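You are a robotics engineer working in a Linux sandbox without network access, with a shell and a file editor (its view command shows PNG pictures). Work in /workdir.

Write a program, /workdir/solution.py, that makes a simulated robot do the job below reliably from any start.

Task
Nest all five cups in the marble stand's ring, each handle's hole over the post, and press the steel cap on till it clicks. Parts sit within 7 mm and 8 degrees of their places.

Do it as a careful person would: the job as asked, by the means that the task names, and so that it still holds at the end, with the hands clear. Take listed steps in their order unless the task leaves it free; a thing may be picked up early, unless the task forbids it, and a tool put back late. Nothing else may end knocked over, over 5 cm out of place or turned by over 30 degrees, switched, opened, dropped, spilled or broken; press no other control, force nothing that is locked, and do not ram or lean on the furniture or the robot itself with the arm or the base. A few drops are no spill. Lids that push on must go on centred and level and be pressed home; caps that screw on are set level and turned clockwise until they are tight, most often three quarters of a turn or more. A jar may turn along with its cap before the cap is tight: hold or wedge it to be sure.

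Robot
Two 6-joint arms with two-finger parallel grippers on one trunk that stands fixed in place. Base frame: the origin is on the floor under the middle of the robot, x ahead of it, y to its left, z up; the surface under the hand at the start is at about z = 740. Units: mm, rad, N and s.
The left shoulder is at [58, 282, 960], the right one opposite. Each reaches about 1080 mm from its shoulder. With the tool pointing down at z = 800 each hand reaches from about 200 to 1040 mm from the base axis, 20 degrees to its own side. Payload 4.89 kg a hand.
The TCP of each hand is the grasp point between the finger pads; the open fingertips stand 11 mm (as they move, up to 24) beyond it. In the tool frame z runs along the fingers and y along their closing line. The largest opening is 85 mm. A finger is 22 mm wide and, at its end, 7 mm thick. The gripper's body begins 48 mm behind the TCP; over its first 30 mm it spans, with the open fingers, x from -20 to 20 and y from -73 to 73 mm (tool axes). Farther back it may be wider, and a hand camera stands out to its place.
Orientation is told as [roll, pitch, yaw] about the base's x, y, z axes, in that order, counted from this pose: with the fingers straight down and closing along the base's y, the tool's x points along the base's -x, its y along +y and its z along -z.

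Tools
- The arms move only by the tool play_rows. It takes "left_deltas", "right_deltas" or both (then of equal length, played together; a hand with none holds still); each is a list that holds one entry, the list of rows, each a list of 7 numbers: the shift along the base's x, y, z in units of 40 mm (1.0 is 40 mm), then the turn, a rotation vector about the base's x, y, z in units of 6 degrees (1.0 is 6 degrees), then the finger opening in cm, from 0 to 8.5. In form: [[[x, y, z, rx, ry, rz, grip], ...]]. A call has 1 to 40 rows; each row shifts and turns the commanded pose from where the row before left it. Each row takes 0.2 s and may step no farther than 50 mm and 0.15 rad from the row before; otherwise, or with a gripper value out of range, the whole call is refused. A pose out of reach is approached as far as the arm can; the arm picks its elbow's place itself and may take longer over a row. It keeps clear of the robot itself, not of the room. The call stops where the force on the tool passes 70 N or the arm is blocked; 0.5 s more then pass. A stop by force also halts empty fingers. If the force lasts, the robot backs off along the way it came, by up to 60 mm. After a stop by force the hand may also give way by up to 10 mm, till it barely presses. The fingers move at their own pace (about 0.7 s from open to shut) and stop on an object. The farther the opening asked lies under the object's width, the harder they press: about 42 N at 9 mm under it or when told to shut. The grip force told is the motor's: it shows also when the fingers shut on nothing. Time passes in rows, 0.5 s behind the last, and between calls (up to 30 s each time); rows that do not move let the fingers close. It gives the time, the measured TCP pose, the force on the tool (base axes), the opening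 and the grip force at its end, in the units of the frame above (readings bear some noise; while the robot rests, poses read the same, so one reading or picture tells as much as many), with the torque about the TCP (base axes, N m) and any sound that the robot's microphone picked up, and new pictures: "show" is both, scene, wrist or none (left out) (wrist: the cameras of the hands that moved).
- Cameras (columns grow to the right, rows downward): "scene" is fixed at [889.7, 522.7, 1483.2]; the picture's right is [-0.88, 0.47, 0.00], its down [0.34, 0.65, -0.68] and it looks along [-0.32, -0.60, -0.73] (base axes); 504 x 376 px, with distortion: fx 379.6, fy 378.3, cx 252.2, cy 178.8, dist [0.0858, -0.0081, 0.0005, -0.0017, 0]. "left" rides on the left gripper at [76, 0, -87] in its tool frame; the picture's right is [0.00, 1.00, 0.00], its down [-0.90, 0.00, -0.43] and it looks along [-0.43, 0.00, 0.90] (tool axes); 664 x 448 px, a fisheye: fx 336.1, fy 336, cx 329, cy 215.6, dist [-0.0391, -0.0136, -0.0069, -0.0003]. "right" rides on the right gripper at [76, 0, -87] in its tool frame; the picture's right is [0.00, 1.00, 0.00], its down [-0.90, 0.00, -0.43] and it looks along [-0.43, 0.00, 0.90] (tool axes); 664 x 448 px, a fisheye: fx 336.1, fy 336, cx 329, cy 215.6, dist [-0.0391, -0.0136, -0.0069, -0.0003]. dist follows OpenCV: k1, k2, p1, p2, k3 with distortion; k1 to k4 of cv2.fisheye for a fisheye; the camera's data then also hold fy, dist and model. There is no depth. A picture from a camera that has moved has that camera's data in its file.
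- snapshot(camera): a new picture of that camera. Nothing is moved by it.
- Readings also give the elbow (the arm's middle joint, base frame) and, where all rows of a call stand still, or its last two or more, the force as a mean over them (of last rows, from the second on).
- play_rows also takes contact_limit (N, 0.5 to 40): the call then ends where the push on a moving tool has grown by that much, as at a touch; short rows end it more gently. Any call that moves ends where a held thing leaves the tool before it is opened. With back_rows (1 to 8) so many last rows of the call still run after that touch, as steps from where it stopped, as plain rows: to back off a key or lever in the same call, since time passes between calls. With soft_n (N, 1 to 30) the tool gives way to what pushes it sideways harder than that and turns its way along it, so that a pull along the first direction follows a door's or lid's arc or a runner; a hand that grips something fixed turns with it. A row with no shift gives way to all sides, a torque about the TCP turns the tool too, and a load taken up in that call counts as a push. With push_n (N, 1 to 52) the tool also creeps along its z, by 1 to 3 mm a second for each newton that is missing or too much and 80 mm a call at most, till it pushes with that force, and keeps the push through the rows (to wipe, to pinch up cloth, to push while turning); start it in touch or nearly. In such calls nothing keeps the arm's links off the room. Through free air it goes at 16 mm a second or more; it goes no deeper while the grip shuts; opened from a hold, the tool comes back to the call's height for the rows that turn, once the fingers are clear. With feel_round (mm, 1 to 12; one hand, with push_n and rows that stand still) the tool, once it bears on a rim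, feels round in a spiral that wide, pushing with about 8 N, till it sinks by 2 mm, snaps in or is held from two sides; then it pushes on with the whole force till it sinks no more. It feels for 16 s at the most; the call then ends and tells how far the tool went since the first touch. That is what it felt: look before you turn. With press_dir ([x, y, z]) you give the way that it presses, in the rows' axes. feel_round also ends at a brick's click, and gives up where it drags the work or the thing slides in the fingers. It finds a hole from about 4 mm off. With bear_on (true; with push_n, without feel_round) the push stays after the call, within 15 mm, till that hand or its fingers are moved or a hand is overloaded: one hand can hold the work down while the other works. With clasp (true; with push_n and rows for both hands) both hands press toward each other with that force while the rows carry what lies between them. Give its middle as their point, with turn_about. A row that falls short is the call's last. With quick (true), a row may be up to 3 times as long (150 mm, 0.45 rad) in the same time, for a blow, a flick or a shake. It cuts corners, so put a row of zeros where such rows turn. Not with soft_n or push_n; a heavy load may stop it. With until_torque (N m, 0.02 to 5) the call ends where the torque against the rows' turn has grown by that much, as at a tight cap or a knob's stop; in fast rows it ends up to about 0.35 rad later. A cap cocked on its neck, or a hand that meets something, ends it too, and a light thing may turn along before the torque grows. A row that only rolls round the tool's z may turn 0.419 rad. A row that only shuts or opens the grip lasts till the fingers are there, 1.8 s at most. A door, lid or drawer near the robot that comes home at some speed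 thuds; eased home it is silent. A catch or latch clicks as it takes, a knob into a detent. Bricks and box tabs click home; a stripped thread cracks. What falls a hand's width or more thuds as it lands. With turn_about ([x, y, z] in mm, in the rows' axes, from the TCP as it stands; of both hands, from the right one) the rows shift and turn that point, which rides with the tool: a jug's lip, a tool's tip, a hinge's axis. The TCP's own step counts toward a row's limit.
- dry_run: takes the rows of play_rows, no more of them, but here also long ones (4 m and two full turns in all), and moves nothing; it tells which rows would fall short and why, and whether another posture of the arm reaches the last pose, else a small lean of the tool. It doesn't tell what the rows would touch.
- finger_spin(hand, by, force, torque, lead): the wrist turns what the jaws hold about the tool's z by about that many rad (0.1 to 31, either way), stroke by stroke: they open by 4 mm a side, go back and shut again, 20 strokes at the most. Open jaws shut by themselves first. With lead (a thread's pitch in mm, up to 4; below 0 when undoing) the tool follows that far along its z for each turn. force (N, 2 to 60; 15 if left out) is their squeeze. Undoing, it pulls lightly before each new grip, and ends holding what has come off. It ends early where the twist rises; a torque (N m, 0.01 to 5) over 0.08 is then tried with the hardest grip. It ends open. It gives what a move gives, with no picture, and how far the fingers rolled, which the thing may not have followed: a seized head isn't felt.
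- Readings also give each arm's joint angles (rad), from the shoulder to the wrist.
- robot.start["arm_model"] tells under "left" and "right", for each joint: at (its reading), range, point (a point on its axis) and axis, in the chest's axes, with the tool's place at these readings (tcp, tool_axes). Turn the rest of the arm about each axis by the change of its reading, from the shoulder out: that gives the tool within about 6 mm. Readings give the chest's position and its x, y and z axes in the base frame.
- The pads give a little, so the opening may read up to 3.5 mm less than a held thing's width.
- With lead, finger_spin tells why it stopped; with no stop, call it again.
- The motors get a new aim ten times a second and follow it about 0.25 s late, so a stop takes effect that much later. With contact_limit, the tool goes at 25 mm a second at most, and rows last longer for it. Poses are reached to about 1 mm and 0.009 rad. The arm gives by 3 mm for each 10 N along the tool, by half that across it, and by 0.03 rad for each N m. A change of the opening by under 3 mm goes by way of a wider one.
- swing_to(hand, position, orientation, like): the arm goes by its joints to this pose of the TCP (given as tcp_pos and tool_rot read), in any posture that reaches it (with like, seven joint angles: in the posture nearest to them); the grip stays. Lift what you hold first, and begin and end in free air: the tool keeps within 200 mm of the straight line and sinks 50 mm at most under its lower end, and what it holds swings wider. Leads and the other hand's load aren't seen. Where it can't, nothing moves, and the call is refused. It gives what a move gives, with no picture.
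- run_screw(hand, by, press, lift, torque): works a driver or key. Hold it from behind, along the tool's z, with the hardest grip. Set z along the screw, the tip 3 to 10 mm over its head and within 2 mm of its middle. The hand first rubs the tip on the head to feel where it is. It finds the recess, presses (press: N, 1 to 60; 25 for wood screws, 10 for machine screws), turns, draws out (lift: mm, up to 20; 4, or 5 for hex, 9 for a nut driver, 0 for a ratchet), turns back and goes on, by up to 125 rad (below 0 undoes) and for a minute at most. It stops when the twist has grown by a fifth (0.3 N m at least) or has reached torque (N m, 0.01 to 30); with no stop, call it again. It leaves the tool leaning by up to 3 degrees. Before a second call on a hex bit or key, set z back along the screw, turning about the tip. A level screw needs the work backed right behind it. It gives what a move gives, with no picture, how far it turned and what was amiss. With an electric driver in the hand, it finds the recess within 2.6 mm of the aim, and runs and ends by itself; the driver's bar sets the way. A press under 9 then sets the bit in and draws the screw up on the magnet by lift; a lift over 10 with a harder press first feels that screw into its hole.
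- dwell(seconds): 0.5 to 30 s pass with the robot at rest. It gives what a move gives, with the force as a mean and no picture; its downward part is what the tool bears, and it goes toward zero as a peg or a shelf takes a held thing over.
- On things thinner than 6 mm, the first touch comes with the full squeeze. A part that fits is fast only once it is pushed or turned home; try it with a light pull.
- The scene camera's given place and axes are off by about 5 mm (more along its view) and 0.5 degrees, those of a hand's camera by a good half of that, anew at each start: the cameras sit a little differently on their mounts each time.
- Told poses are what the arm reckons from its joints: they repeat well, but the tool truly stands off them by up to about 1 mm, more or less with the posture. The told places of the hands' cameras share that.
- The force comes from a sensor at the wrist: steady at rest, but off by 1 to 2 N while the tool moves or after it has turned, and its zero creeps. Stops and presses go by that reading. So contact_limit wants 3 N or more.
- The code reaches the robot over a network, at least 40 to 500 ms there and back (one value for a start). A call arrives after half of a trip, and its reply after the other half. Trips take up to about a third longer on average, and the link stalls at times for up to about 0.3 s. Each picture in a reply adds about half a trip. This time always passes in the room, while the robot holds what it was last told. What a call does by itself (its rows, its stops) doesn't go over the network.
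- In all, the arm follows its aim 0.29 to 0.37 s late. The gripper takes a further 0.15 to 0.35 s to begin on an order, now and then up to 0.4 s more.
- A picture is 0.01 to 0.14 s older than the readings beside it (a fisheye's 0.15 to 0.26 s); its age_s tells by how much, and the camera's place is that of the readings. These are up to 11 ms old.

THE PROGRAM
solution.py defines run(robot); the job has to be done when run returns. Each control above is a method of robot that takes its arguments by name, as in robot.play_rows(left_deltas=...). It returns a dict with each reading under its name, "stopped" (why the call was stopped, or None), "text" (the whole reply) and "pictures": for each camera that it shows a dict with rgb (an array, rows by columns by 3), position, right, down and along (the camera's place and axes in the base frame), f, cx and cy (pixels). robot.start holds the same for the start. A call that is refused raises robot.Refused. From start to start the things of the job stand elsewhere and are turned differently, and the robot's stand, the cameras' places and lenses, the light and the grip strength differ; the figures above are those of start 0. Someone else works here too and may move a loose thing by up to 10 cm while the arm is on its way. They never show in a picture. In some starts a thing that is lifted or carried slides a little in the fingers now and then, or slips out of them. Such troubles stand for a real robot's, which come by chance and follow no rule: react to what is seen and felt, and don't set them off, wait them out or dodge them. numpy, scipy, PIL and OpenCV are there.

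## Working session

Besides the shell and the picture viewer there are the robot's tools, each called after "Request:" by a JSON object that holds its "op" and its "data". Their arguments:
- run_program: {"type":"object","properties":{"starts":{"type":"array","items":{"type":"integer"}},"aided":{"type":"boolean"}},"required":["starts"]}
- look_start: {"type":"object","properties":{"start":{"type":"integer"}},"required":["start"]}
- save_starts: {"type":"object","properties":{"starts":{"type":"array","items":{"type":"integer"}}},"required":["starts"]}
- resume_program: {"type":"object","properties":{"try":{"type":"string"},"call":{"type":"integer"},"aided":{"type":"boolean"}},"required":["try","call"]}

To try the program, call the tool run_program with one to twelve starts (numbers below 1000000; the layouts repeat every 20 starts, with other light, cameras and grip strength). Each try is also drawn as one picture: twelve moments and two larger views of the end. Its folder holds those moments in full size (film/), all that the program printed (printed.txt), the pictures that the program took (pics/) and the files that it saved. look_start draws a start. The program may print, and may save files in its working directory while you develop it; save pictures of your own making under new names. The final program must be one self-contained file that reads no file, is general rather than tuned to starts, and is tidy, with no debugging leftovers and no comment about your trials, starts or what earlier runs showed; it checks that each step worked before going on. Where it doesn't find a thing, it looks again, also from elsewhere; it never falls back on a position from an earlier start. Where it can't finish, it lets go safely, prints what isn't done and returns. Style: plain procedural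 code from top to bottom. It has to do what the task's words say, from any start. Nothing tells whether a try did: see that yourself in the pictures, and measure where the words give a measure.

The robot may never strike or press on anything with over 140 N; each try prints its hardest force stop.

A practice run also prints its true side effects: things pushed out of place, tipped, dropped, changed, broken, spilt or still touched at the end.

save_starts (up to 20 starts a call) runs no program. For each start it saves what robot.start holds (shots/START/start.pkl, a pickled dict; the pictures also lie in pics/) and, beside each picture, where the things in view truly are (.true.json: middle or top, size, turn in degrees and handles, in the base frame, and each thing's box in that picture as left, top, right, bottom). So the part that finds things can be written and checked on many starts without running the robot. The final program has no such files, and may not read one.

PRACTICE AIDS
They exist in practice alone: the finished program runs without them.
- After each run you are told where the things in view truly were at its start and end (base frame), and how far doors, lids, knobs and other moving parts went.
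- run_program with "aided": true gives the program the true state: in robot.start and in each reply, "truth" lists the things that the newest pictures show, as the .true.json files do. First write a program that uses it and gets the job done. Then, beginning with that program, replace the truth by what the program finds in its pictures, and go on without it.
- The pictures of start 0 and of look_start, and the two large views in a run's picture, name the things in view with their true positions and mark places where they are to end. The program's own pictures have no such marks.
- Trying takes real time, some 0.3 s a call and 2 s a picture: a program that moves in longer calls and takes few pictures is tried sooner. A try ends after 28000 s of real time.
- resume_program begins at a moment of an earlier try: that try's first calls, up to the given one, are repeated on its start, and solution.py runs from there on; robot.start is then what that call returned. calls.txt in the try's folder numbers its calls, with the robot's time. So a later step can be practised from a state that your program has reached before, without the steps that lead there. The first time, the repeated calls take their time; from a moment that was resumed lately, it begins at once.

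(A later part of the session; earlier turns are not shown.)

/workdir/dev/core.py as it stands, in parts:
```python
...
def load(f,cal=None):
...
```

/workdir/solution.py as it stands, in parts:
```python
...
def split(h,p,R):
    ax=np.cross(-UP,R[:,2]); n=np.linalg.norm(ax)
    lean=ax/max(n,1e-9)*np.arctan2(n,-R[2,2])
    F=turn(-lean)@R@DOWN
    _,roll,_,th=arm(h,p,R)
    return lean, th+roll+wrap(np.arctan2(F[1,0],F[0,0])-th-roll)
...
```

```bash
cd /workdir; cat dev/core.py dev/kin.py; cat dev/t21.py; cat dev/t17.py
```

```text
import sys,pickle,glob,json,time
for _f in ('a_base','b_shapes','c_vision','d_find'): exec(open(f'/workdir/src/{_f}.py').read())
np.set_printoptions(suppress=True,precision=2,linewidth=170)
MOUNT=camera_pose(dict(right=[0,1,0],down=[-.9028,0,-.43],along=[-.43,0,.9028],position=[76.2,0,-86.7]))
def calibrate(pics,shape):
    views=[make_view(p,MOUNT,MOUNT,None) for p in pics]
    s=np.arange(-9,9.1,1.0); P=shifts(s,s,s)
    T=P[np.argmax(rate(shape,P,views,.7))]
    T,sc=fit(shape,np.eye(4),views,[3,3,3,.005,.005,.005],(3,2,1.5,1,.7,.7),pivot=MOUNT[:3,3],start=T)
    return inv(T)@MOUNT,sc
def draw(view,shape,T,scale=2,others=(),im=None,col=(0,0,255)):
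    if im is None: im=cv2.resize((255*(view['lens']['rgb'][:,:,::-1]/255.)**.7).astype('uint8'),None,fx=scale,fy=scale,interpolation=cv2.INTER_CUBIC)
    r=edge_rows(shape,T,view,others,(0,0,0),2)
    if r:
        for u in r[4]: cv2.circle(im,(int((u[0]+.5)*scale),int((u[1]+.5)*scale)),1,col,-1)
    return im
GRIP=gripper_shape()
NAMES={'marble cup stand':'stand','steel end cap':'cap',**{c+' nesting cup':c for c in CUPS}}
def true_pose(t):
    nm=NAMES[t['name']]; a=np.radians(t['yaw']); T=pose(t['centre'],a*Z)
    if nm=='stand': T=T@pose((-28,0,0)); T[2,3]=t['foot_top_z'][0]+18
    elif nm=='cap': T[2,3]+=12
    else: T=T@pose((-(96-CUPS[nm])/2,0,23))
    return T
def load(f,cal=None):
    L=pickle.load(open(f,'rb')); M={}; told={}
    for h in SIDE:
        ls=[l for l in L if l['hand']==h]
        M[h]=cal[h] if cal else calibrate([l['pic'] for l in ls if l.get('width',85)>84][:3],GRIP)[0]
    truth={}; grey={h:grey_of([l['pic'] for l in L if l['hand']==h][:3] or [L[0]['pic']]) for h in SIDE}
    for l in L:
        tool=np.eye(4); tool[:3,3]=l['pose'][0]; tool[:3,:3]=l['pose'][1]; l['tool']=tool
        l['view']=make_view(l['pic'],tool@M[l['hand']],M[l['hand']],l.get('width',85),grey[l['hand']])
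        for t in l['truth'] or []:
            if t['name'] in NAMES: truth.setdefault(NAMES[t['name']],t)
    return L,truth,M
KEY={'stand':'marble','cap':'steel'}
import numpy as np, cv2, pickle
from scipy.spatial.transform import Rotation as Rot
DOWN=np.diag([-1.,1.,-1.]); UP=np.array([0,0,1.])
SIDE={'left':1,'right':-1}
def turn(v): return Rot.from_rotvec(v).as_matrix()
def unit(v): return np.asarray(v,float)/np.linalg.norm(v)
def wrap(a): return (a+np.pi)%(2*np.pi)-np.pi
def arm(hand,p,R):
    """stretch of the arm (mm), wrist roll, wrist bend"""
    s=SIDE[hand]
    w=p-242*R[:,2]-np.array([60,420*s,960.])
    d=np.hypot(w[0],w[1])
    th=np.arctan2(w[1],w[0])+s*np.arcsin(min(1,134/d))
    out=np.array([np.cos(th),np.sin(th),0]); n=np.cross(UP,out)
    a=np.cross(R[:,2],n); bend=np.linalg.norm(a); a=a/bend
    q=w-100*a
    return np.hypot(q@out,q[2]), np.arctan2(R[:,1]@a*-1, -R[:,0]@a), np.arcsin(min(1,bend)), th
S={}
def init(robot):
    S['r']=robot.start; S['grip']={'left':8.5,'right':8.5}; S['log']=[]
def pose(h):
    r=S['r']; return np.array(r[h+'_tcp_pos']), Rot.from_euler('xyz',r[h+'_tool_rot']).as_matrix()@DOWN
def split(h,p,R):
    ax=np.cross(-UP,R[:,2]); n=np.linalg.norm(ax)
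    lean=ax/max(n,1e-9)*np.arctan2(n,-R[2,2])
    F=turn(-lean)@R@DOWN
    _,roll,_,th=arm(h,p,R)
    return lean, th+roll+wrap(np.arctan2(F[1,0],F[0,0])-th-roll)
def path(h,p0,R0,p1,R1,g,step=45):
    l0,y0=split(h,p0,R0); l1,y1=split(h,p1,R1)
    n=max(1,int(np.ceil(max(np.linalg.norm(p1-p0)/step,(abs(y1-y0)+np.linalg.norm(l1-l0))/0.14))))
    rows=[];Rp=R0
    for i in range(1,n+1):
        t=i/n; R=turn(l0+(l1-l0)*t)@turn(UP*(y0+(y1-y0)*t))@DOWN
        rows.append([*((p1-p0)/n/40),*(Rot.from_matrix(R@Rp.T).as_rotvec()/np.radians(6)),g]); Rp=R
    return [[float(x) for x in r] for r in rows]
def move(robot,h,p=None,R=None,g=None,step=45,rest=0,**kw):
    p0,Ra=pose(h)
    if R is None: R=Ra
    if p is None: p=p0
    if g is not None: S['grip'][h]=g
    g=S['grip'][h]
    rr=path(h,p0,Ra,np.array(p,float),R,g,step)+[[0]*6+[g]]*rest
    while rr:
        k=dict(kw)
        if len(rr)>40: k.pop('show',None)
        S['r']=robot.play_rows(**{h+'_deltas':[rr[:40]]},**k); rr=rr[40:]
        if S['r']['stopped']: print('stopped',S['r']['stopped']); break
    return S['r']
def keep(name,h):
    r=S['r']
    if h in r['pictures']: S['log'].append(dict(name=name,hand=h,pic=r['pictures'][h],pose=pose(h),truth=r.get('truth'),width=r[h+'_gripper_width']))
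def dump(fn='log.pkl'):
    pickle.dump(S['log'],open(fn,'wb'))
def rep(tag,h):
    r=S['r']; print(tag,r['time'],r[h+'_tcp_pos'],r[h+'_tool_rot'],'F',r[h+'_ft_force'],'T',r[h+'_ft_torque'],'w',r[h+'_gripper_width'],r[h+'_gripper_force'],[ (k,r[k]) for k in r if 'sound' in k])
exec(open('dev/core.py').read())
ims=[]
CELL=4.
for s in (58,42,46,57):
    L,truth,M=load(f'runs/007_start{s}/log.pkl'); vs=[l['view'] for l in L[:6]]
    P=np.dstack(np.meshgrid(np.arange(200,1150,CELL),np.arange(-650,650,CELL),[TABLE+2],indexing='ij'))
    T=[];W=[];E=[]
    for v in vs:
        q=carry(inv(v['eye']),P); u=project(v['lens'],q); d=norm(q,axis=2)
        T.append(sample(blur(v['tones'],1.5),u)); W.append(sample(v['open'],u)*(d<600)*(300/d)**4)
    T=np.array(T);W=np.array(W)
    hp=np.array([t-blur(t*w[...,None],6)/(blur(w,6)[...,None]+1e-6) for t,w in zip(T,W)])
    m=(hp*W[...,None]).sum(0)/(W.sum(0)[...,None]+1e-6)
    var=(((hp-m)**2).sum(3)*W).sum(0)/(W.sum(0)-(W**2).sum(0)/(W.sum(0)+1e-6)+1e-3)
    en=((hp**2).sum(3)*W).sum(0)/(W.sum(0)+1e-6)
    mean=(T*W[...,None]).sum(0)/(W.sum(0)[...,None]+1e-6)
    ims.append(np.hstack([np.clip(mean[...,2]/2+.7,0,1),np.sqrt(blur(var,2))*4,np.sqrt(blur(en,2))*4,(W>0).sum(0)/6])[::-1])
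cv2.imwrite('pics/a.png',(np.clip(np.vstack(ims),0,1)*255).astype('uint8'))
exec(open('dev/core.py').read())
cv2.setNumThreads(1)
for f in sorted(glob.glob('runs/007*/log.pkl'))[int(sys.argv[1])::2]:
    L,truth,M=load(f); vs=[l['view'] for l in L[:6]]; out=[f[-10:-8]]
    for nm in SHAPES:
        t0=time.time(); r=search(nm,vs,(280,1030,-520,520)); t=truth[nm]; T0=true_pose(t)
        err=lambda T: apart(nm,T,T0) if t['tilt']<3 else norm(carry(T,(0,0,-12) if nm=='cap' else ((96-CUPS[nm])/2,0,-23))-t['centre'])+abs(np.degrees(tilt(T))-t['tilt'])/2
        if nm=='cap': print('   ',t['centre'],[(round(float(s),2),T[:3,3].round().astype(int).tolist(),int(np.degrees(tilt(T)))) for s,T in r[:5]])
        wrong=[s for s,T in r if err(T)>12]; right=[s for s,T in r if err(T)<=12]
        out.append(f"{nm} {max(right,default=0):.2f}/{max(wrong,default=0):.2f} e{err(r[0][1]):.1f} {time.time()-t0:.0f}s"+('' if right and max(right)>max(wrong,default=0) else ' BAD'))
    print(' | '.join(out),flush=True)
```

```bash
cd /workdir; cat lst.py dev/mont.py; cat solution.py; cat dev/collect_old.py; python -c "
import json
for s in range(20):
    import glob
    T={}
    for f in glob.glob(f'shots/{s}/pics/*.true.json'):
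        d=json.load(open(f))
        d=d if isinstance(d,list) else d.get('things',d)
        for t in d: T[t['name']]=t
    print(s,' | '.join(f\"{n.split()[0]} {int(t['centre'][0])},{int(t['centre'][1])} y{int(t['yaw'])}\"+(f\" t{int(t['tilt'])}\" if t['tilt']>3 else '') for n,t in sorted(T.items()) if 'nesting' in n or 'stand' in n or 'cap' in n))
"
```

```text
import json,pickle,sys
for s in range(20):
    d=pickle.load(open(f'shots/{s}/start.pkl','rb'))
    T={}
    for c in ['scene','left','right']:
        for t in json.load(open(f'shots/{s}/pics/000_{c}.true.json'))['things']:
            T[(t['name'],tuple(t['centre']))]=t
    print('==',s,d['left_tcp_pos'],d['right_tcp_pos'],d['left_tool_rot'],d['right_tool_rot'],d['pictures']['scene']['position'],d['chest position'])
    oth=[]
    for k,t in T.items():
        if 'cup' in k[0] or 'cap' in k[0] or 'mat' in k[0]:
            print('  ',t['name'],t['centre'],t['size'],t['yaw'],t['tilt'],t['foot_top_z'],{a:b for a,b in t.items() if a not in('name','centre','size','yaw','tilt','foot_top_z','box')} or '')
        else: oth.append((t['name'],[int(x) for x in t['centre']]))
    print('   other',[o for o in oth if 'wafer' not in o[0] and 'pillar' not in o[0]])
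import pickle,sys,cv2,numpy as np
L=pickle.load(open(sys.argv[1],'rb'))
idx=[int(a) for a in sys.argv[3:]]
ims=[L[i]['pic']['rgb'][:,:,::-1] for i in idx]
while len(ims)%2: ims.append(np.zeros_like(ims[0]))
cv2.imwrite(sys.argv[2],np.vstack([np.hstack(ims[i:i+2]) for i in range(0,len(ims),2)]))
import numpy as np, cv2, pickle
from scipy.spatial.transform import Rotation as Rot
DOWN=np.diag([-1.,1.,-1.]); UP=np.array([0,0,1.])
SIDE={'left':1,'right':-1}
def turn(v): return Rot.from_rotvec(v).as_matrix()
def unit(v): return np.asarray(v,float)/np.linalg.norm(v)
def wrap(a): return (a+np.pi)%(2*np.pi)-np.pi
def arm(hand,p,R):
    """stretch of the arm (mm), wrist roll, wrist bend"""
    s=SIDE[hand]
    w=p-242*R[:,2]-np.array([60,420*s,960.])
    d=np.hypot(w[0],w[1])
    th=np.arctan2(w[1],w[0])+s*np.arcsin(min(1,134/d))
    out=np.array([np.cos(th),np.sin(th),0]); n=np.cross(UP,out)
    a=np.cross(R[:,2],n); bend=np.linalg.norm(a); a=a/bend
    q=w-100*a
    return np.hypot(q@out,q[2]), np.arctan2(R[:,1]@a*-1, -R[:,0]@a), np.arcsin(min(1,bend)), th
S={}
def init(robot):
    S['r']=robot.start; S['grip']={'left':8.5,'right':8.5}; S['log']=[]
def pose(h):
    r=S['r']; return np.array(r[h+'_tcp_pos']), Rot.from_euler('xyz',r[h+'_tool_rot']).as_matrix()@DOWN
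def split(h,p,R):
    ax=np.cross(-UP,R[:,2]); n=np.linalg.norm(ax)
    lean=ax/max(n,1e-9)*np.arctan2(n,-R[2,2])
    F=turn(-lean)@R@DOWN
    _,roll,_,th=arm(h,p,R)
    return lean, th+roll+wrap(np.arctan2(F[1,0],F[0,0])-th-roll)
def path(h,p0,R0,p1,R1,g,step=45):
    l0,y0=split(h,p0,R0); l1,y1=split(h,p1,R1)
    n=max(1,int(np.ceil(max(np.linalg.norm(p1-p0)/step,(abs(y1-y0)+np.linalg.norm(l1-l0))/0.14))))
    rows=[];Rp=R0
    for i in range(1,n+1):
        t=i/n; R=turn(l0+(l1-l0)*t)@turn(UP*(y0+(y1-y0)*t))@DOWN
        rows.append([*((p1-p0)/n/40),*(Rot.from_matrix(R@Rp.T).as_rotvec()/np.radians(6)),g]); Rp=R
    return [[float(x) for x in r] for r in rows]
def move(robot,h,p=None,R=None,g=None,step=45,rest=0,**kw):
    p0,Ra=pose(h)
    if R is None: R=Ra
    if p is None: p=p0
    if g is not None: S['grip'][h]=g
    g=S['grip'][h]
    rr=path(h,p0,Ra,np.array(p,float),R,g,step)+[[0]*6+[g]]*rest
    while rr:
        k=dict(kw)
        if len(rr)>40: k.pop('show',None)
        S['r']=robot.play_rows(**{h+'_deltas':[rr[:40]]},**k); rr=rr[40:]
        if S['r']['stopped']: print('stopped',S['r']['stopped']); break
    return S['r']
def keep(name,h):
    r=S['r']
    if h in r['pictures']: S['log'].append(dict(name=name,hand=h,pic=r['pictures'][h],pose=pose(h),truth=r.get('truth'),width=r[h+'_gripper_width']))
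def dump(fn='log.pkl'):
    pickle.dump(S['log'],open(fn,'wb'))
def rep(tag,h):
    r=S['r']; print(tag,r['time'],r[h+'_tcp_pos'],r[h+'_tool_rot'],'F',r[h+'_ft_force'],'T',r[h+'_ft_torque'],'w',r[h+'_gripper_width'],r[h+'_gripper_force'],[ (k,r[k]) for k in r if 'sound' in k])
def run(robot):
    init(robot)
    move(robot,'left',[600,200,950],DOWN)
    for d in ([1,0,0],[-1,0,0],[1,0,0],[-1,0,0],[0,1,0],[0,-1,0],[0,0,1],[0,0,-1],[0,0,0],[.01,0,0],[.01,0,0],[.01,0,0],[-.01,0,0],[-.01,0,0],[-.01,0,0],[0,.01,0],[0,.01,0],[0,-.01,0],[0,-.01,0],[0,0,0]):
        S['r']=robot.play_rows(left_deltas=[[d+[0,0,0,8.5]]]); print(d,S['r']['left_tcp_pos'],S['r']['left_tool_rot'],S['r']['time'])
    S['r']=robot.play_rows(left_deltas=[[[0]*6+[8.5]]*3]); print(S['r']['left_tcp_pos'])
    R=turn([1.0,0,0])@turn(UP*np.pi/2)@DOWN
    move(robot,'left',[600,150,900],DOWN,g=3.6)
    move(robot,'right',[600,-120,960],R)
    for yaw in (0,np.pi/2,-np.pi/2):
        move(robot,'left',[600,150,900],turn(UP*yaw)@DOWN,rest=2)
        S['r']=robot.play_rows(right_deltas=[[[0]*6+[8.5]]],show='wrist'); keep('side','right'); S['log'][-1]['other']=pose('left')
    print(S['r']['text'])
    dump()
import numpy as np, cv2, pickle
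from scipy.spatial.transform import Rotation as Rot
DOWN=np.diag([-1.,1.,-1.]); UP=np.array([0,0,1.])
SIDE={'left':1,'right':-1}
def turn(v): return Rot.from_rotvec(v).as_matrix()
def unit(v): return np.asarray(v,float)/np.linalg.norm(v)
def wrap(a): return (a+np.pi)%(2*np.pi)-np.pi
def arm(hand,p,R):
    """stretch of the arm (mm), wrist roll, wrist bend"""
    s=SIDE[hand]
    w=p-242*R[:,2]-np.array([60,420*s,960.])
    d=np.hypot(w[0],w[1])
    th=np.arctan2(w[1],w[0])+s*np.arcsin(min(1,134/d))
    out=np.array([np.cos(th),np.sin(th),0]); n=np.cross(UP,out)
    a=np.cross(R[:,2],n); bend=np.linalg.norm(a); a=a/bend
    q=w-100*a
    return np.hypot(q@out,q[2]), np.arctan2(R[:,1]@a*-1, -R[:,0]@a), np.arcsin(min(1,bend)), th
S={}
def init(robot):
    S['r']=robot.start; S['grip']={'left':8.5,'right':8.5}; S['log']=[]
def pose(h):
    r=S['r']; return np.array(r[h+'_tcp_pos']), Rot.from_euler('xyz',r[h+'_tool_rot']).as_matrix()@DOWN
def split(h,p,R):
    ax=np.cross(-UP,R[:,2]); n=np.linalg.norm(ax)
    lean=ax/max(n,1e-9)*np.arctan2(n,-R[2,2])
    F=turn(-lean)@R@DOWN
    _,roll,_,th=arm(h,p,R)
    return lean, th+roll+wrap(np.arctan2(F[1,0],F[0,0])-th-roll)
def path(h,p0,R0,p1,R1,g,step=45):
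    l0,y0=split(h,p0,R0); l1,y1=split(h,p1,R1)
    n=max(1,int(np.ceil(max(np.linalg.norm(p1-p0)/step,(abs(y1-y0)+np.linalg.norm(l1-l0))/0.14))))
    rows=[];Rp=R0
    for i in range(1,n+1):
        t=i/n; R=turn(l0+(l1-l0)*t)@turn(UP*(y0+(y1-y0)*t))@DOWN
        rows.append([*((p1-p0)/n/40),*(Rot.from_matrix(R@Rp.T).as_rotvec()/np.radians(6)),g]); Rp=R
    return [[float(x) for x in r] for r in rows]
def move(robot,h,p=None,R=None,g=None,step=45,rest=0,**kw):
    p0,Ra=pose(h)
    if R is None: R=Ra
    if p is None: p=p0
    if g is not None: S['grip'][h]=g
    g=S['grip'][h]
    rr=path(h,p0,Ra,np.array(p,float),R,g,step)+[[0]*6+[g]]*rest
    while rr:
        k=dict(kw)
        if len(rr)>40: k.pop('show',None)
        S['r']=robot.play_rows(**{h+'_deltas':[rr[:40]]},**k); rr=rr[40:]
        if S['r']['stopped']: print('stopped',S['r']['stopped']); break
    return S['r']
def keep(name,h):
    r=S['r']
    if h in r['pictures']: S['log'].append(dict(name=name,hand=h,pic=r['pictures'][h],pose=pose(h),truth=r.get('truth'),width=r[h+'_gripper_width']))
def dump(fn='log.pkl'):
    pickle.dump(S['log'],open(fn,'wb'))
def rep(tag,h):
    r=S['r']; print(tag,r['time'],r[h+'_tcp_pos'],r[h+'_tool_rot'],'F',r[h+'_ft_force'],'T',r[h+'_ft_torque'],'w',r[h+'_gripper_width'],r[h+'_gripper_force'],[ (k,r[k]) for k in r if 'sound' in k])
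RAD=dict(black=45.5,blue=40,purple=33,pink=24.5,white=18)
def both(robot,pl,pr):
    a=np.array(pl)-pose('left')[0]; b=np.array(pr)-pose('right')[0]
    n=int(np.ceil(max(np.linalg.norm(a),np.linalg.norm(b))/45))
    f=lambda d:[[[*map(float,d/n/40),0,0,0,8.5]]*n+[[0]*6+[8.5]]*2]
    S['r']=robot.play_rows(left_deltas=f(a),right_deltas=f(b),show='wrist')
    keep('survey','left'); keep('survey','right')
def run(robot):
    init(robot)
    T={}
    for x in (780,600,420):
        both(robot,[x,220,1030],[x,-220,1030])
        for t in S['r']['truth']:
            if 'cup' in t['name'] or ' cap' in t['name']: T[t['name'].split()[0]]=t
    park={'left':[420,420,1030],'right':[420,-420,1030]}
    last='right'; move(robot,'left',park['left'])
    for nm,t in sorted(T.items(),key=lambda kv:kv[1]['centre'][1]):
        c=np.array(t['centre']); h='left' if c[1]>0 else 'right'
        if last!=h: move(robot,last,park[last],DOWN)
        last=h
        a=np.radians(t['yaw']); ex=np.array([np.cos(a),np.sin(a),0])
        if nm=='steel': R=DOWN; p=c+UP*90
        else:
            R=turn(UP*a)@DOWN; p=c+ex*28; p[2]=890
            if abs(arm(h,p,R)[1])>2.9: R=turn(UP*(a+np.pi))@DOWN
        while arm(h,p,R)[0]>805: p=p-5*unit([p[0]-60,p[1]-420*SIDE[h],0])
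        move(robot,h,p,R,rest=2,show='wrist'); keep(nm,h)
        if nm=='marble':
            for k in (-1,1):
                R2=turn(UP*k*1.2)@DOWN; p=c+R2@np.array([-20,0,-110.])
                while arm(h,p,R2)[0]>805: p=p-5*unit([p[0]-60,p[1]-420*SIDE[h],0])
                move(robot,h,p,R2,rest=2,show='wrist'); keep(nm,h)
    dump()
0 black 842,-96 y-153 | blue 670,186 y-99 | marble 560,-30 y-157 | pink 630,-406 y-144 t11 | purple 810,236 y147 t7 | stand 566,352 y-90 | steel 694,-43 y-50 | white 556,223 y97
1 black 845,-200 y88 t5 | blue 696,236 y-101 | marble 841,22 y88 | pink 780,-337 y-38 | purple 845,200 y-21 | stand 566,402 y-90 | steel 554,66 y152 | white 420,231 y-107
2 black 892,-134 y6 | blue 904,75 y-68 | marble 730,53 y-87 | pink 738,-120 y112 | purple 915,282 y-26 t8 | stand 668,452 y-90 | steel 619,94 y19 | white 703,173 y9 t90
3 black 742,-277 y-117 | blue 782,21 y-92 | marble 633,17 y-90 | pink 456,94 y156 | purple 715,313 y134 | stand 516,452 y-90 | steel 542,-198 y48 | white 522,302 y87 t34
4 black 824,-222 y19 | blue 883,81 y1 | marble 717,-2 y-74 | pink 529,3 y164 | purple 534,280 y76 | stand 566,402 y-90 | steel 667,-276 y163 | white 604,252 y-99
5 black 523,-23 y-40 | blue 661,257 y-89 | marble 844,19 y1 | pink 723,-208 y-27 | purple 861,153 y-11 t6 | stand 566,452 y-90 | steel 529,110 y41 | white 505,285 y41
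6 black 656,-232 y-174 | blue 584,242 y-99 | marble 443,38 y-71 | pink 724,-59 y40 | purple 712,224 y62 | stand 568,402 y-90 | steel 439,-302 y90 | white 401,282 y129 t28
7 black 884,-175 y9 t5 | blue 667,257 y89 | marble 857,28 y-99 | pink 675,-313 y-127 | purple 891,230 y-107 | stand 618,402 y-90 | steel 431,-262 y-92 | white 574,133 y-105
8 black 441,2 y-126 | blue 769,343 y-90 | marble 838,87 y168 | pink 643,131 y-65 | purple 890,355 y101 | stand 668,502 y-90 | steel 825,-184 y-62 | white 556,317 y-38
9 black 839,-273 y-15 t5 | blue 686,232 y-94 | marble 676,5 y-90 | pink 516,-346 y-38 | purple 823,111 y-105 t9 | stand 566,402 y-90 | steel 566,-111 y-13 | white 477,152 y-60
10 black 831,91 y83 | blue 687,294 y-98 | marble 674,54 y-84 | pink 499,-260 y-151 t11 | purple 819,261 y36 | stand 618,452 y-90 | steel 519,143 y-37 | white 545,27 y-77
11 black 607,-235 y-59 | blue 376,280 y178 | marble 408,87 y98 | pink 836,72 y-57 | purple 742,368 y96 | stand 516,502 y-90 | steel 623,206 y-73 | white 562,94 y150
12 black 373,-82 y149 | blue 580,299 y-92 | marble 627,56 y-71 | pink 593,-255 y102 t7 | purple 829,144 y-175 | stand 516,452 y-90 | steel 555,-128 y145 | white 448,94 y-165
13 black 804,-177 y168 | blue 834,85 y-83 | marble 655,76 y19 | pink 557,-158 y-99 | purple 925,315 y-38 t6 | stand 618,502 y-90 | steel 475,66 y-69 | white 533,281 y-179 t9
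14 black 730,-349 y103 t6 | blue 582,158 y96 | marble 652,-44 y-77 | pink 832,-78 y-50 | purple 768,159 y-132 t6 | stand 568,352 y-90 | steel 625,-239 y29 | white 489,-15 y-132
15 black 799,-320 y-99 | blue 793,279 y-174 | marble 674,-9 y36 | pink 577,-314 y29 | purple 882,116 y-56 t6 | stand 566,402 y-90 | steel 842,-67 y-89 | white 498,-10 y-172
16 black 563,-134 y-79 | blue 737,130 y-93 | marble 840,-91 y96 | pink 707,-143 y66 | purple 849,105 y104 | stand 668,302 y-90 | steel 568,-344 y145 | white 598,39 y172
17 black 718,-272 y-145 | blue 773,-74 y-117 | marble 511,-98 y-145 | pink 550,-358 y91 t8 | purple 754,184 y-103 t7 | stand 516,352 y-90 | steel 463,-348 y131 t78 | white 585,229 y7
18 black 872,-206 y119 | blue 861,328 y-177 | marble 596,56 y-19 | pink 650,-221 y-69 | purple 775,66 y-112 | stand 616,452 y-90 | steel 556,-64 y-26 | white 454,297 y132
19 black 845,-212 y112 t4 | blue 810,-3 y109 | marble 555,-10 y177 | pink 487,-194 y-157 t6 | purple 908,158 y39 | stand 618,402 y-90 | steel 673,-255 y-46 | white 564,160 y-121
```

View /workdir/start0/pics/000_scene.png

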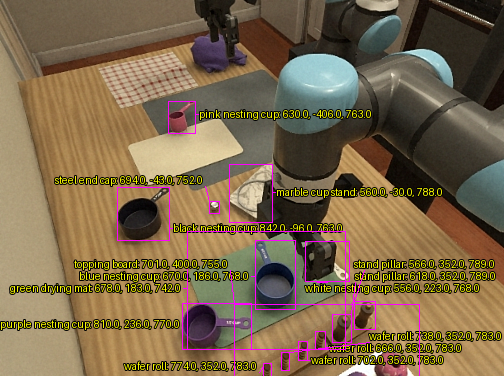

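```bash
cd /workdir; python dev/mont.py runs/005_start4/log.pkl pics/a.png 14 16 17 18 19 20; python dev/mont.py runs/005_start4/log.pkl pics/b.png 30 32 35 37 38 39; cat runs/005_start4/printed.txt | head -60; ls runs/005_start4; cat runs/008_start4/printed.txt | tail -30
```

```text
black right 0 -1.1102230246251565e-16
down 9.5 [856.5, -210.2, 806.6] [0.002, 0.004, 0.333] F [0.4, 0.1, 0.6] T [-0.02, 0.08, -0.01] w 36.0 0.0 []
shut 12.0 [856.5, -210.2, 806.7] [0.0, 0.004, 0.335] F [0.5, -0.2, 0.5] T [-0.07, 0.06, 0.01] w 14.0 20.6 []
up 13.7 [856.9, -211.1, 906.7] [0.002, 0.002, 0.333] F [0.9, -0.1, -0.4] T [0.02, 0.11, -0.02] w 14.0 21.0 []
stopped stopped in row 8 (right hand): the held thing left the tool; the commanded pose is now the measured one
over 16.1 [788.8, -121.1, 903.1] [-0.006, 0.004, -0.504] F [0.0, -1.4, -1.0] T [0.21, 0.03, 0.01] w 0.0 16.1 []
near 22.0 [726.5, -33.7, 857.2] [-0.007, -0.005, -1.284] F [-0.9, -1.4, -0.9] T [0.26, -0.11, -0.01] w 0.0 16.4 []
in 25.3 [726.3, -35.2, 818.0] [0.004, 0.007, -1.293] F [0.6, 0.0, -0.2] T [-0.03, 0.08, 0.0] w 0.0 16.4 []
open 27.7 [726.3, -35.1, 818.1] [0.004, 0.007, -1.293] F [0.3, -0.2, 0.0] T [-0.01, 0.04, 0.02] w 30.1 0.1 []
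[{'name': 'black nesting cup', 'centre': [809.0, -184.0, 768.0], 'size': [142.0, 91.0, 46.0], 'yaw': 6.0, 'tilt': 0, 'foot_top_z': [745.0, 791.0]}]
blue left 1 -0.10000000000000009
down 40.2 [912.4, 82.0, 801.7] [-0.002, 0.103, -3.129] F [0.0, -7.9, 6.4] T [1.0, -0.05, 0.13] w 36.0 0.0 []
shut 42.7 [912.5, 82.1, 801.9] [0.007, 0.101, -3.129] F [0.7, -8.0, 6.6] T [1.04, 0.04, 0.12] w 14.0 21.0 []
up 44.4 [912.8, 81.2, 901.1] [0.007, 0.103, -3.129] F [0.0, -8.2, 5.7] T [1.07, -0.07, 0.12] w 14.0 20.9 []
over 53.1 [724.5, -33.7, 905.1] [-0.002, 0.098, 1.849] F [0.8, 6.7, -5.8] T [-0.95, 0.19, -0.05] w 14.0 21.2 []
near 56.3 [724.9, -32.7, 855.2] [-0.002, 0.098, 1.847] F [-0.8, -0.1, 0.0] T [-0.01, -0.11, 0.03] w 14.0 20.8 []
stopped stopped in row 10 (left hand): the force on the tool changed by as much as was asked; the commanded pose now lies on the row's line, as far along as the tool got
in 59.0 [726.0, -32.1, 825.9] [-0.002, 0.098, 1.855] F [0.3, 0.7, -0.9] T [-0.1, 0.07, -0.02] w 14.0 20.6 []
open 61.3 [726.1, -32.1, 826.1] [-0.002, 0.098, 1.855] F [0.6, 0.0, -0.4] T [-0.02, 0.08, -0.02] w 30.1 0.1 []
[{'name': 'blue nesting cup', 'centre': [718.0, -5.0, 783.0], 'size': [136.0, 80.0, 46.0], 'yaw': -74.0, 'tilt': 2, 'foot_top_z': [758.0, 808.0]}]
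purple left 0 -1.1102230246251565e-16
down 67.8 [540.9, 307.1, 806.7] [0.002, 0.0, 1.325] F [0.4, -1.6, 1.3] T [0.21, 0.02, -0.01] w 36.0 0.0 []
shut 70.2 [540.9, 307.1, 806.8] [0.002, 0.0, 1.325] F [0.6, -1.6, 1.1] T [0.22, 0.07, 0.0] w 14.0 20.5 []
stopped stopped in row 5 (left hand): the held thing left the tool; the commanded pose is now the measured one
up 72.4 [540.8, 307.2, 906.0] [0.002, 0.0, 1.325] F [0.9, -2.1, 0.2] T [0.29, 0.1, -0.01] w 0.0 17.3 []
over 77.4 [727.4, -34.7, 907.9] [0.002, 0.0, -1.295] F [0.2, -11.1, 8.9] T [1.45, -0.16, 0.0] w 0.0 16.9 []
near 80.8 [726.1, -34.5, 855.3] [0.002, 0.0, -1.284] F [0.5, 0.4, 0.2] T [-0.05, 0.06, 0.0] w 0.0 17.5 []
stopped stopped in row 9 (left hand): the force on the tool changed by as much as was asked; the commanded pose now lies on the row's line, as far along as the tool got
in 83.4 [726.1, -34.4, 827.9] [0.0, 0.0, -1.293] F [0.5, -0.7, 0.8] T [0.11, 0.08, 0.01] w 0.0 11.3 []
open 85.7 [726.1, -34.4, 828.0] [0.0, 0.0, -1.293] F [0.0, -0.3, 0.1] T [0.05, -0.01, 0.0] w 30.1 0.0 []
[{'name': 'purple nesting cup', 'centre': [545.0, 344.0, 768.0], 'size': [129.0, 66.0, 46.0], 'yaw': 82.0, 'tilt': 0, 'foot_top_z': [745.0, 791.0]}]
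pink right 1 -1.1102230246251565e-16
down 95.9 [506.3, 9.6, 802.0] [0.0, -0.007, -0.281] F [1.1, 1.4, 0.8] T [-0.25, 0.13, -0.01] w 36.0 0.0 []
shut 98.3 [506.3, 9.6, 802.1] [0.0, -0.007, -0.281] F [1.5, 0.9, 1.3] T [-0.17, 0.19, 0.0] w 14.0 20.5 []
up 100.1 [505.9, 9.5, 901.3] [0.0, -0.006, -0.281] F [1.2, 0.6, -0.1] T [-0.14, 0.16, -0.03] w 14.0 20.7 []
over 104.6 [727.2, -33.2, 910.7] [0.0, -0.002, 1.848] F [3.0, 3.7, 1.8] T [-0.72, 0.36, -0.02] w 14.0 20.7 []
near 108.0 [726.0, -35.0, 855.7] [0.0, 0.0, 1.857] F [0.6, -1.0, -0.2] T [0.13, 0.09, 0.06] w 14.0 20.7 []
stopped stopped in row 9 (right hand): the force on the tool changed by as much as was asked; the commanded pose now lies on the row's line, as far along as the tool got
in 110.5 [726.1, -33.8, 831.9] [0.002, 0.0, 1.848] F [0.1, 0.4, -0.1] T [-0.05, 0.02, -0.02] w 14.0 20.8 []
open 112.8 [726.3, -34.1, 832.4] [0.002, 0.0, 1.848] F [-0.1, -0.2, -0.3] T [0.05, -0.01, -0.02] w 30.1 0.0 []
[{'name': 'pink nesting cup', 'centre': [720.0, -11.0, 785.0], 'size': [120.0, 49.0, 46.0], 'yaw': -74.0, 'tilt': 0, 'foot_top_z': [762.0, 808.0]}]
white left 0 -1.1102230246251565e-16
down 123.5 [600.7, 232.0, 806.3] [0.0, 0.0, -1.721] F [0.3, -1.6, 0.8] T [0.21, 0.02, -0.01] w 36.0 0.1 []
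shut 126.0 [600.7, 232.0, 806.3] [0.0, 0.0, -1.721] F [-0.2, -1.4, 1.0] T [0.19, -0.03, 0.01] w 14.0 20.9 []
up 127.7 [600.0, 231.8, 906.5] [0.0, 0.0, -1.721] F [-0.1, -2.0, -0.1] T [0.27, -0.04, -0.01] w 14.0 20.6 []
over 130.4 [726.4, -34.8, 913.4] [0.002, -0.004, -1.298] F [0.2, -0.5, -0.8] T [0.06, 0.04, 0.0] w 14.0 20.8 []
near 133.9 [725.9, -33.6, 856.1] [-0.003, 0.005, -1.29] F [0.1, -0.4, 0.2] T [0.06, 0.0, 0.01] w 14.0 21.2 []
stopped stopped in row 9 (left hand): the force on the tool changed by as much as was asked; the commanded pose now lies on the row's line, as far along as the tool got
in 136.5 [726.0, -34.1, 831.0] [-0.002, 0.005, -1.288] F [0.1, 1.2, 1.5] T [-0.05, 0.0, 0.02] w 14.0 20.7 []
open 139.0 [726.0, -34.0, 831.0] [-0.002, 0.005, -1.288] F [0.0, 0.5, 0.4] T [-0.08, 0.0, 0.0] w 30.1 0.0 []
[{'name': 'white nesting cup', 'centre': [720.0, -14.0, 789.0], 'size': [114.0, 36.0, 46.0], 'yaw': -74.0, 'tilt': 0, 'foot_top_z': [766.0, 812.0]}]
down 148.6 [667.0, -275.5, 777.1] [0.0, -0.004, -0.004] F [-1.9, -1.7, -1.6] T [0.34, -0.25, -0.02] w 44.8 0.0 []
shut 151.1 [666.9, -275.5, 777.1] [0.0, -0.004, -0.004] F [-1.5, -2.0, -1.7] T [0.36, -0.19, -0.03] w 23.1 20.7 []
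up 152.9 [666.5, -275.6, 907.4] [0.0, -0.004, -0.004] F [-2.1, -2.0, -2.8] T [0.37, -0.27, -0.04] w 23.1 20.8 []
over 155.3 [733.8, -59.9, 886.5] [0.002, -0.004, -0.004] F [-1.5, -2.3, -2.7] T [0.43, -0.21, -0.04] w 23.1 21.2 []
stopped stopped in row 9 (right hand): the force on the tool changed by as much as was asked; the commanded pose now lies on the row's line, as far along as the tool got
touch 157.8 [734.1, -60.2, 867.8] [0.002, -0.004, -0.004] F [-0.3, 0.1, 1.1] T [-0.03, 0.02, 0.02] w 23.1 20.9 []
time: 157.8
left_tcp_pos: [450.5, 449.3, 1050.4]
left_tool_rot: [-0.002, -0.001, 0.002]
calls.txt
film
film.png
log.pkl
pics
printed.txt
solution.py
[-0.01, 0, 0] [599.7, 200.2, 950.3] [0.0, 0.0, 0.0] 14.7
[-0.01, 0, 0] [599.7, 200.2, 950.2] [0.0, 0.0, 0.0] 15.7
[0, 0.01, 0] [599.6, 200.2, 950.2] [0.0, 0.0, 0.0] 16.7
[0, 0.01, 0] [599.6, 200.2, 950.2] [0.0, 0.0, 0.0] 17.7
[0, -0.01, 0] [599.6, 200.2, 950.2] [0.0, 0.0, 0.0] 18.6
[0, -0.01, 0] [599.6, 200.2, 950.2] [0.0, 0.0, 0.0] 19.6
[0, 0, 0] [599.6, 200.2, 950.2] [0.0, 0.0, 0.0] 20.6
[599.6, 200.2, 950.2]
time: 42.1
left_tcp_pos: [599.8, 150.0, 899.7]
left_tool_rot: [-0.004, 0.002, -1.571]
left_ft_force: [0.6, -6.2, 4.5]
left_mean force: [0.42, -6.08, 4.28]
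left_ft_torque: [0.81, -0.02, 0.01]
left_gripper_width: 36.4
left_gripper_force: 0.1
left_joint angles: [0.241, 0.384, 0.0, 1.758, 2.14, 1.573, -1.33]
left_elbow: [213.0, 374.9, 1354.1]
right_tcp_pos: [601.3, -120.5, 960.6]
right_tool_rot: [-0.002, -1.0, 1.569]
right_ft_force: [2.2, 3.3, 1.7]
right_mean force: [2.29, 3.22, 1.68]
right_ft_torque: [-0.53, 0.22, 0.3]
right_gripper_width: 85.0
right_gripper_force: 0.2
right_joint angles: [-0.072, 0.333, 0.0, 1.962, 2.19, 0.574, -1.696]
right_elbow: [199.0, -423.0, 1362.1]
right joints allow a turn about the tool's z of: [4.712, -1.222]
chest position: [0.0, -0.1, 960.0]
chest axes: [[1.0, 0.0, 0.0], [0.0, 1.0, 0.0], [0.0, 0.0, 1.0]]
```

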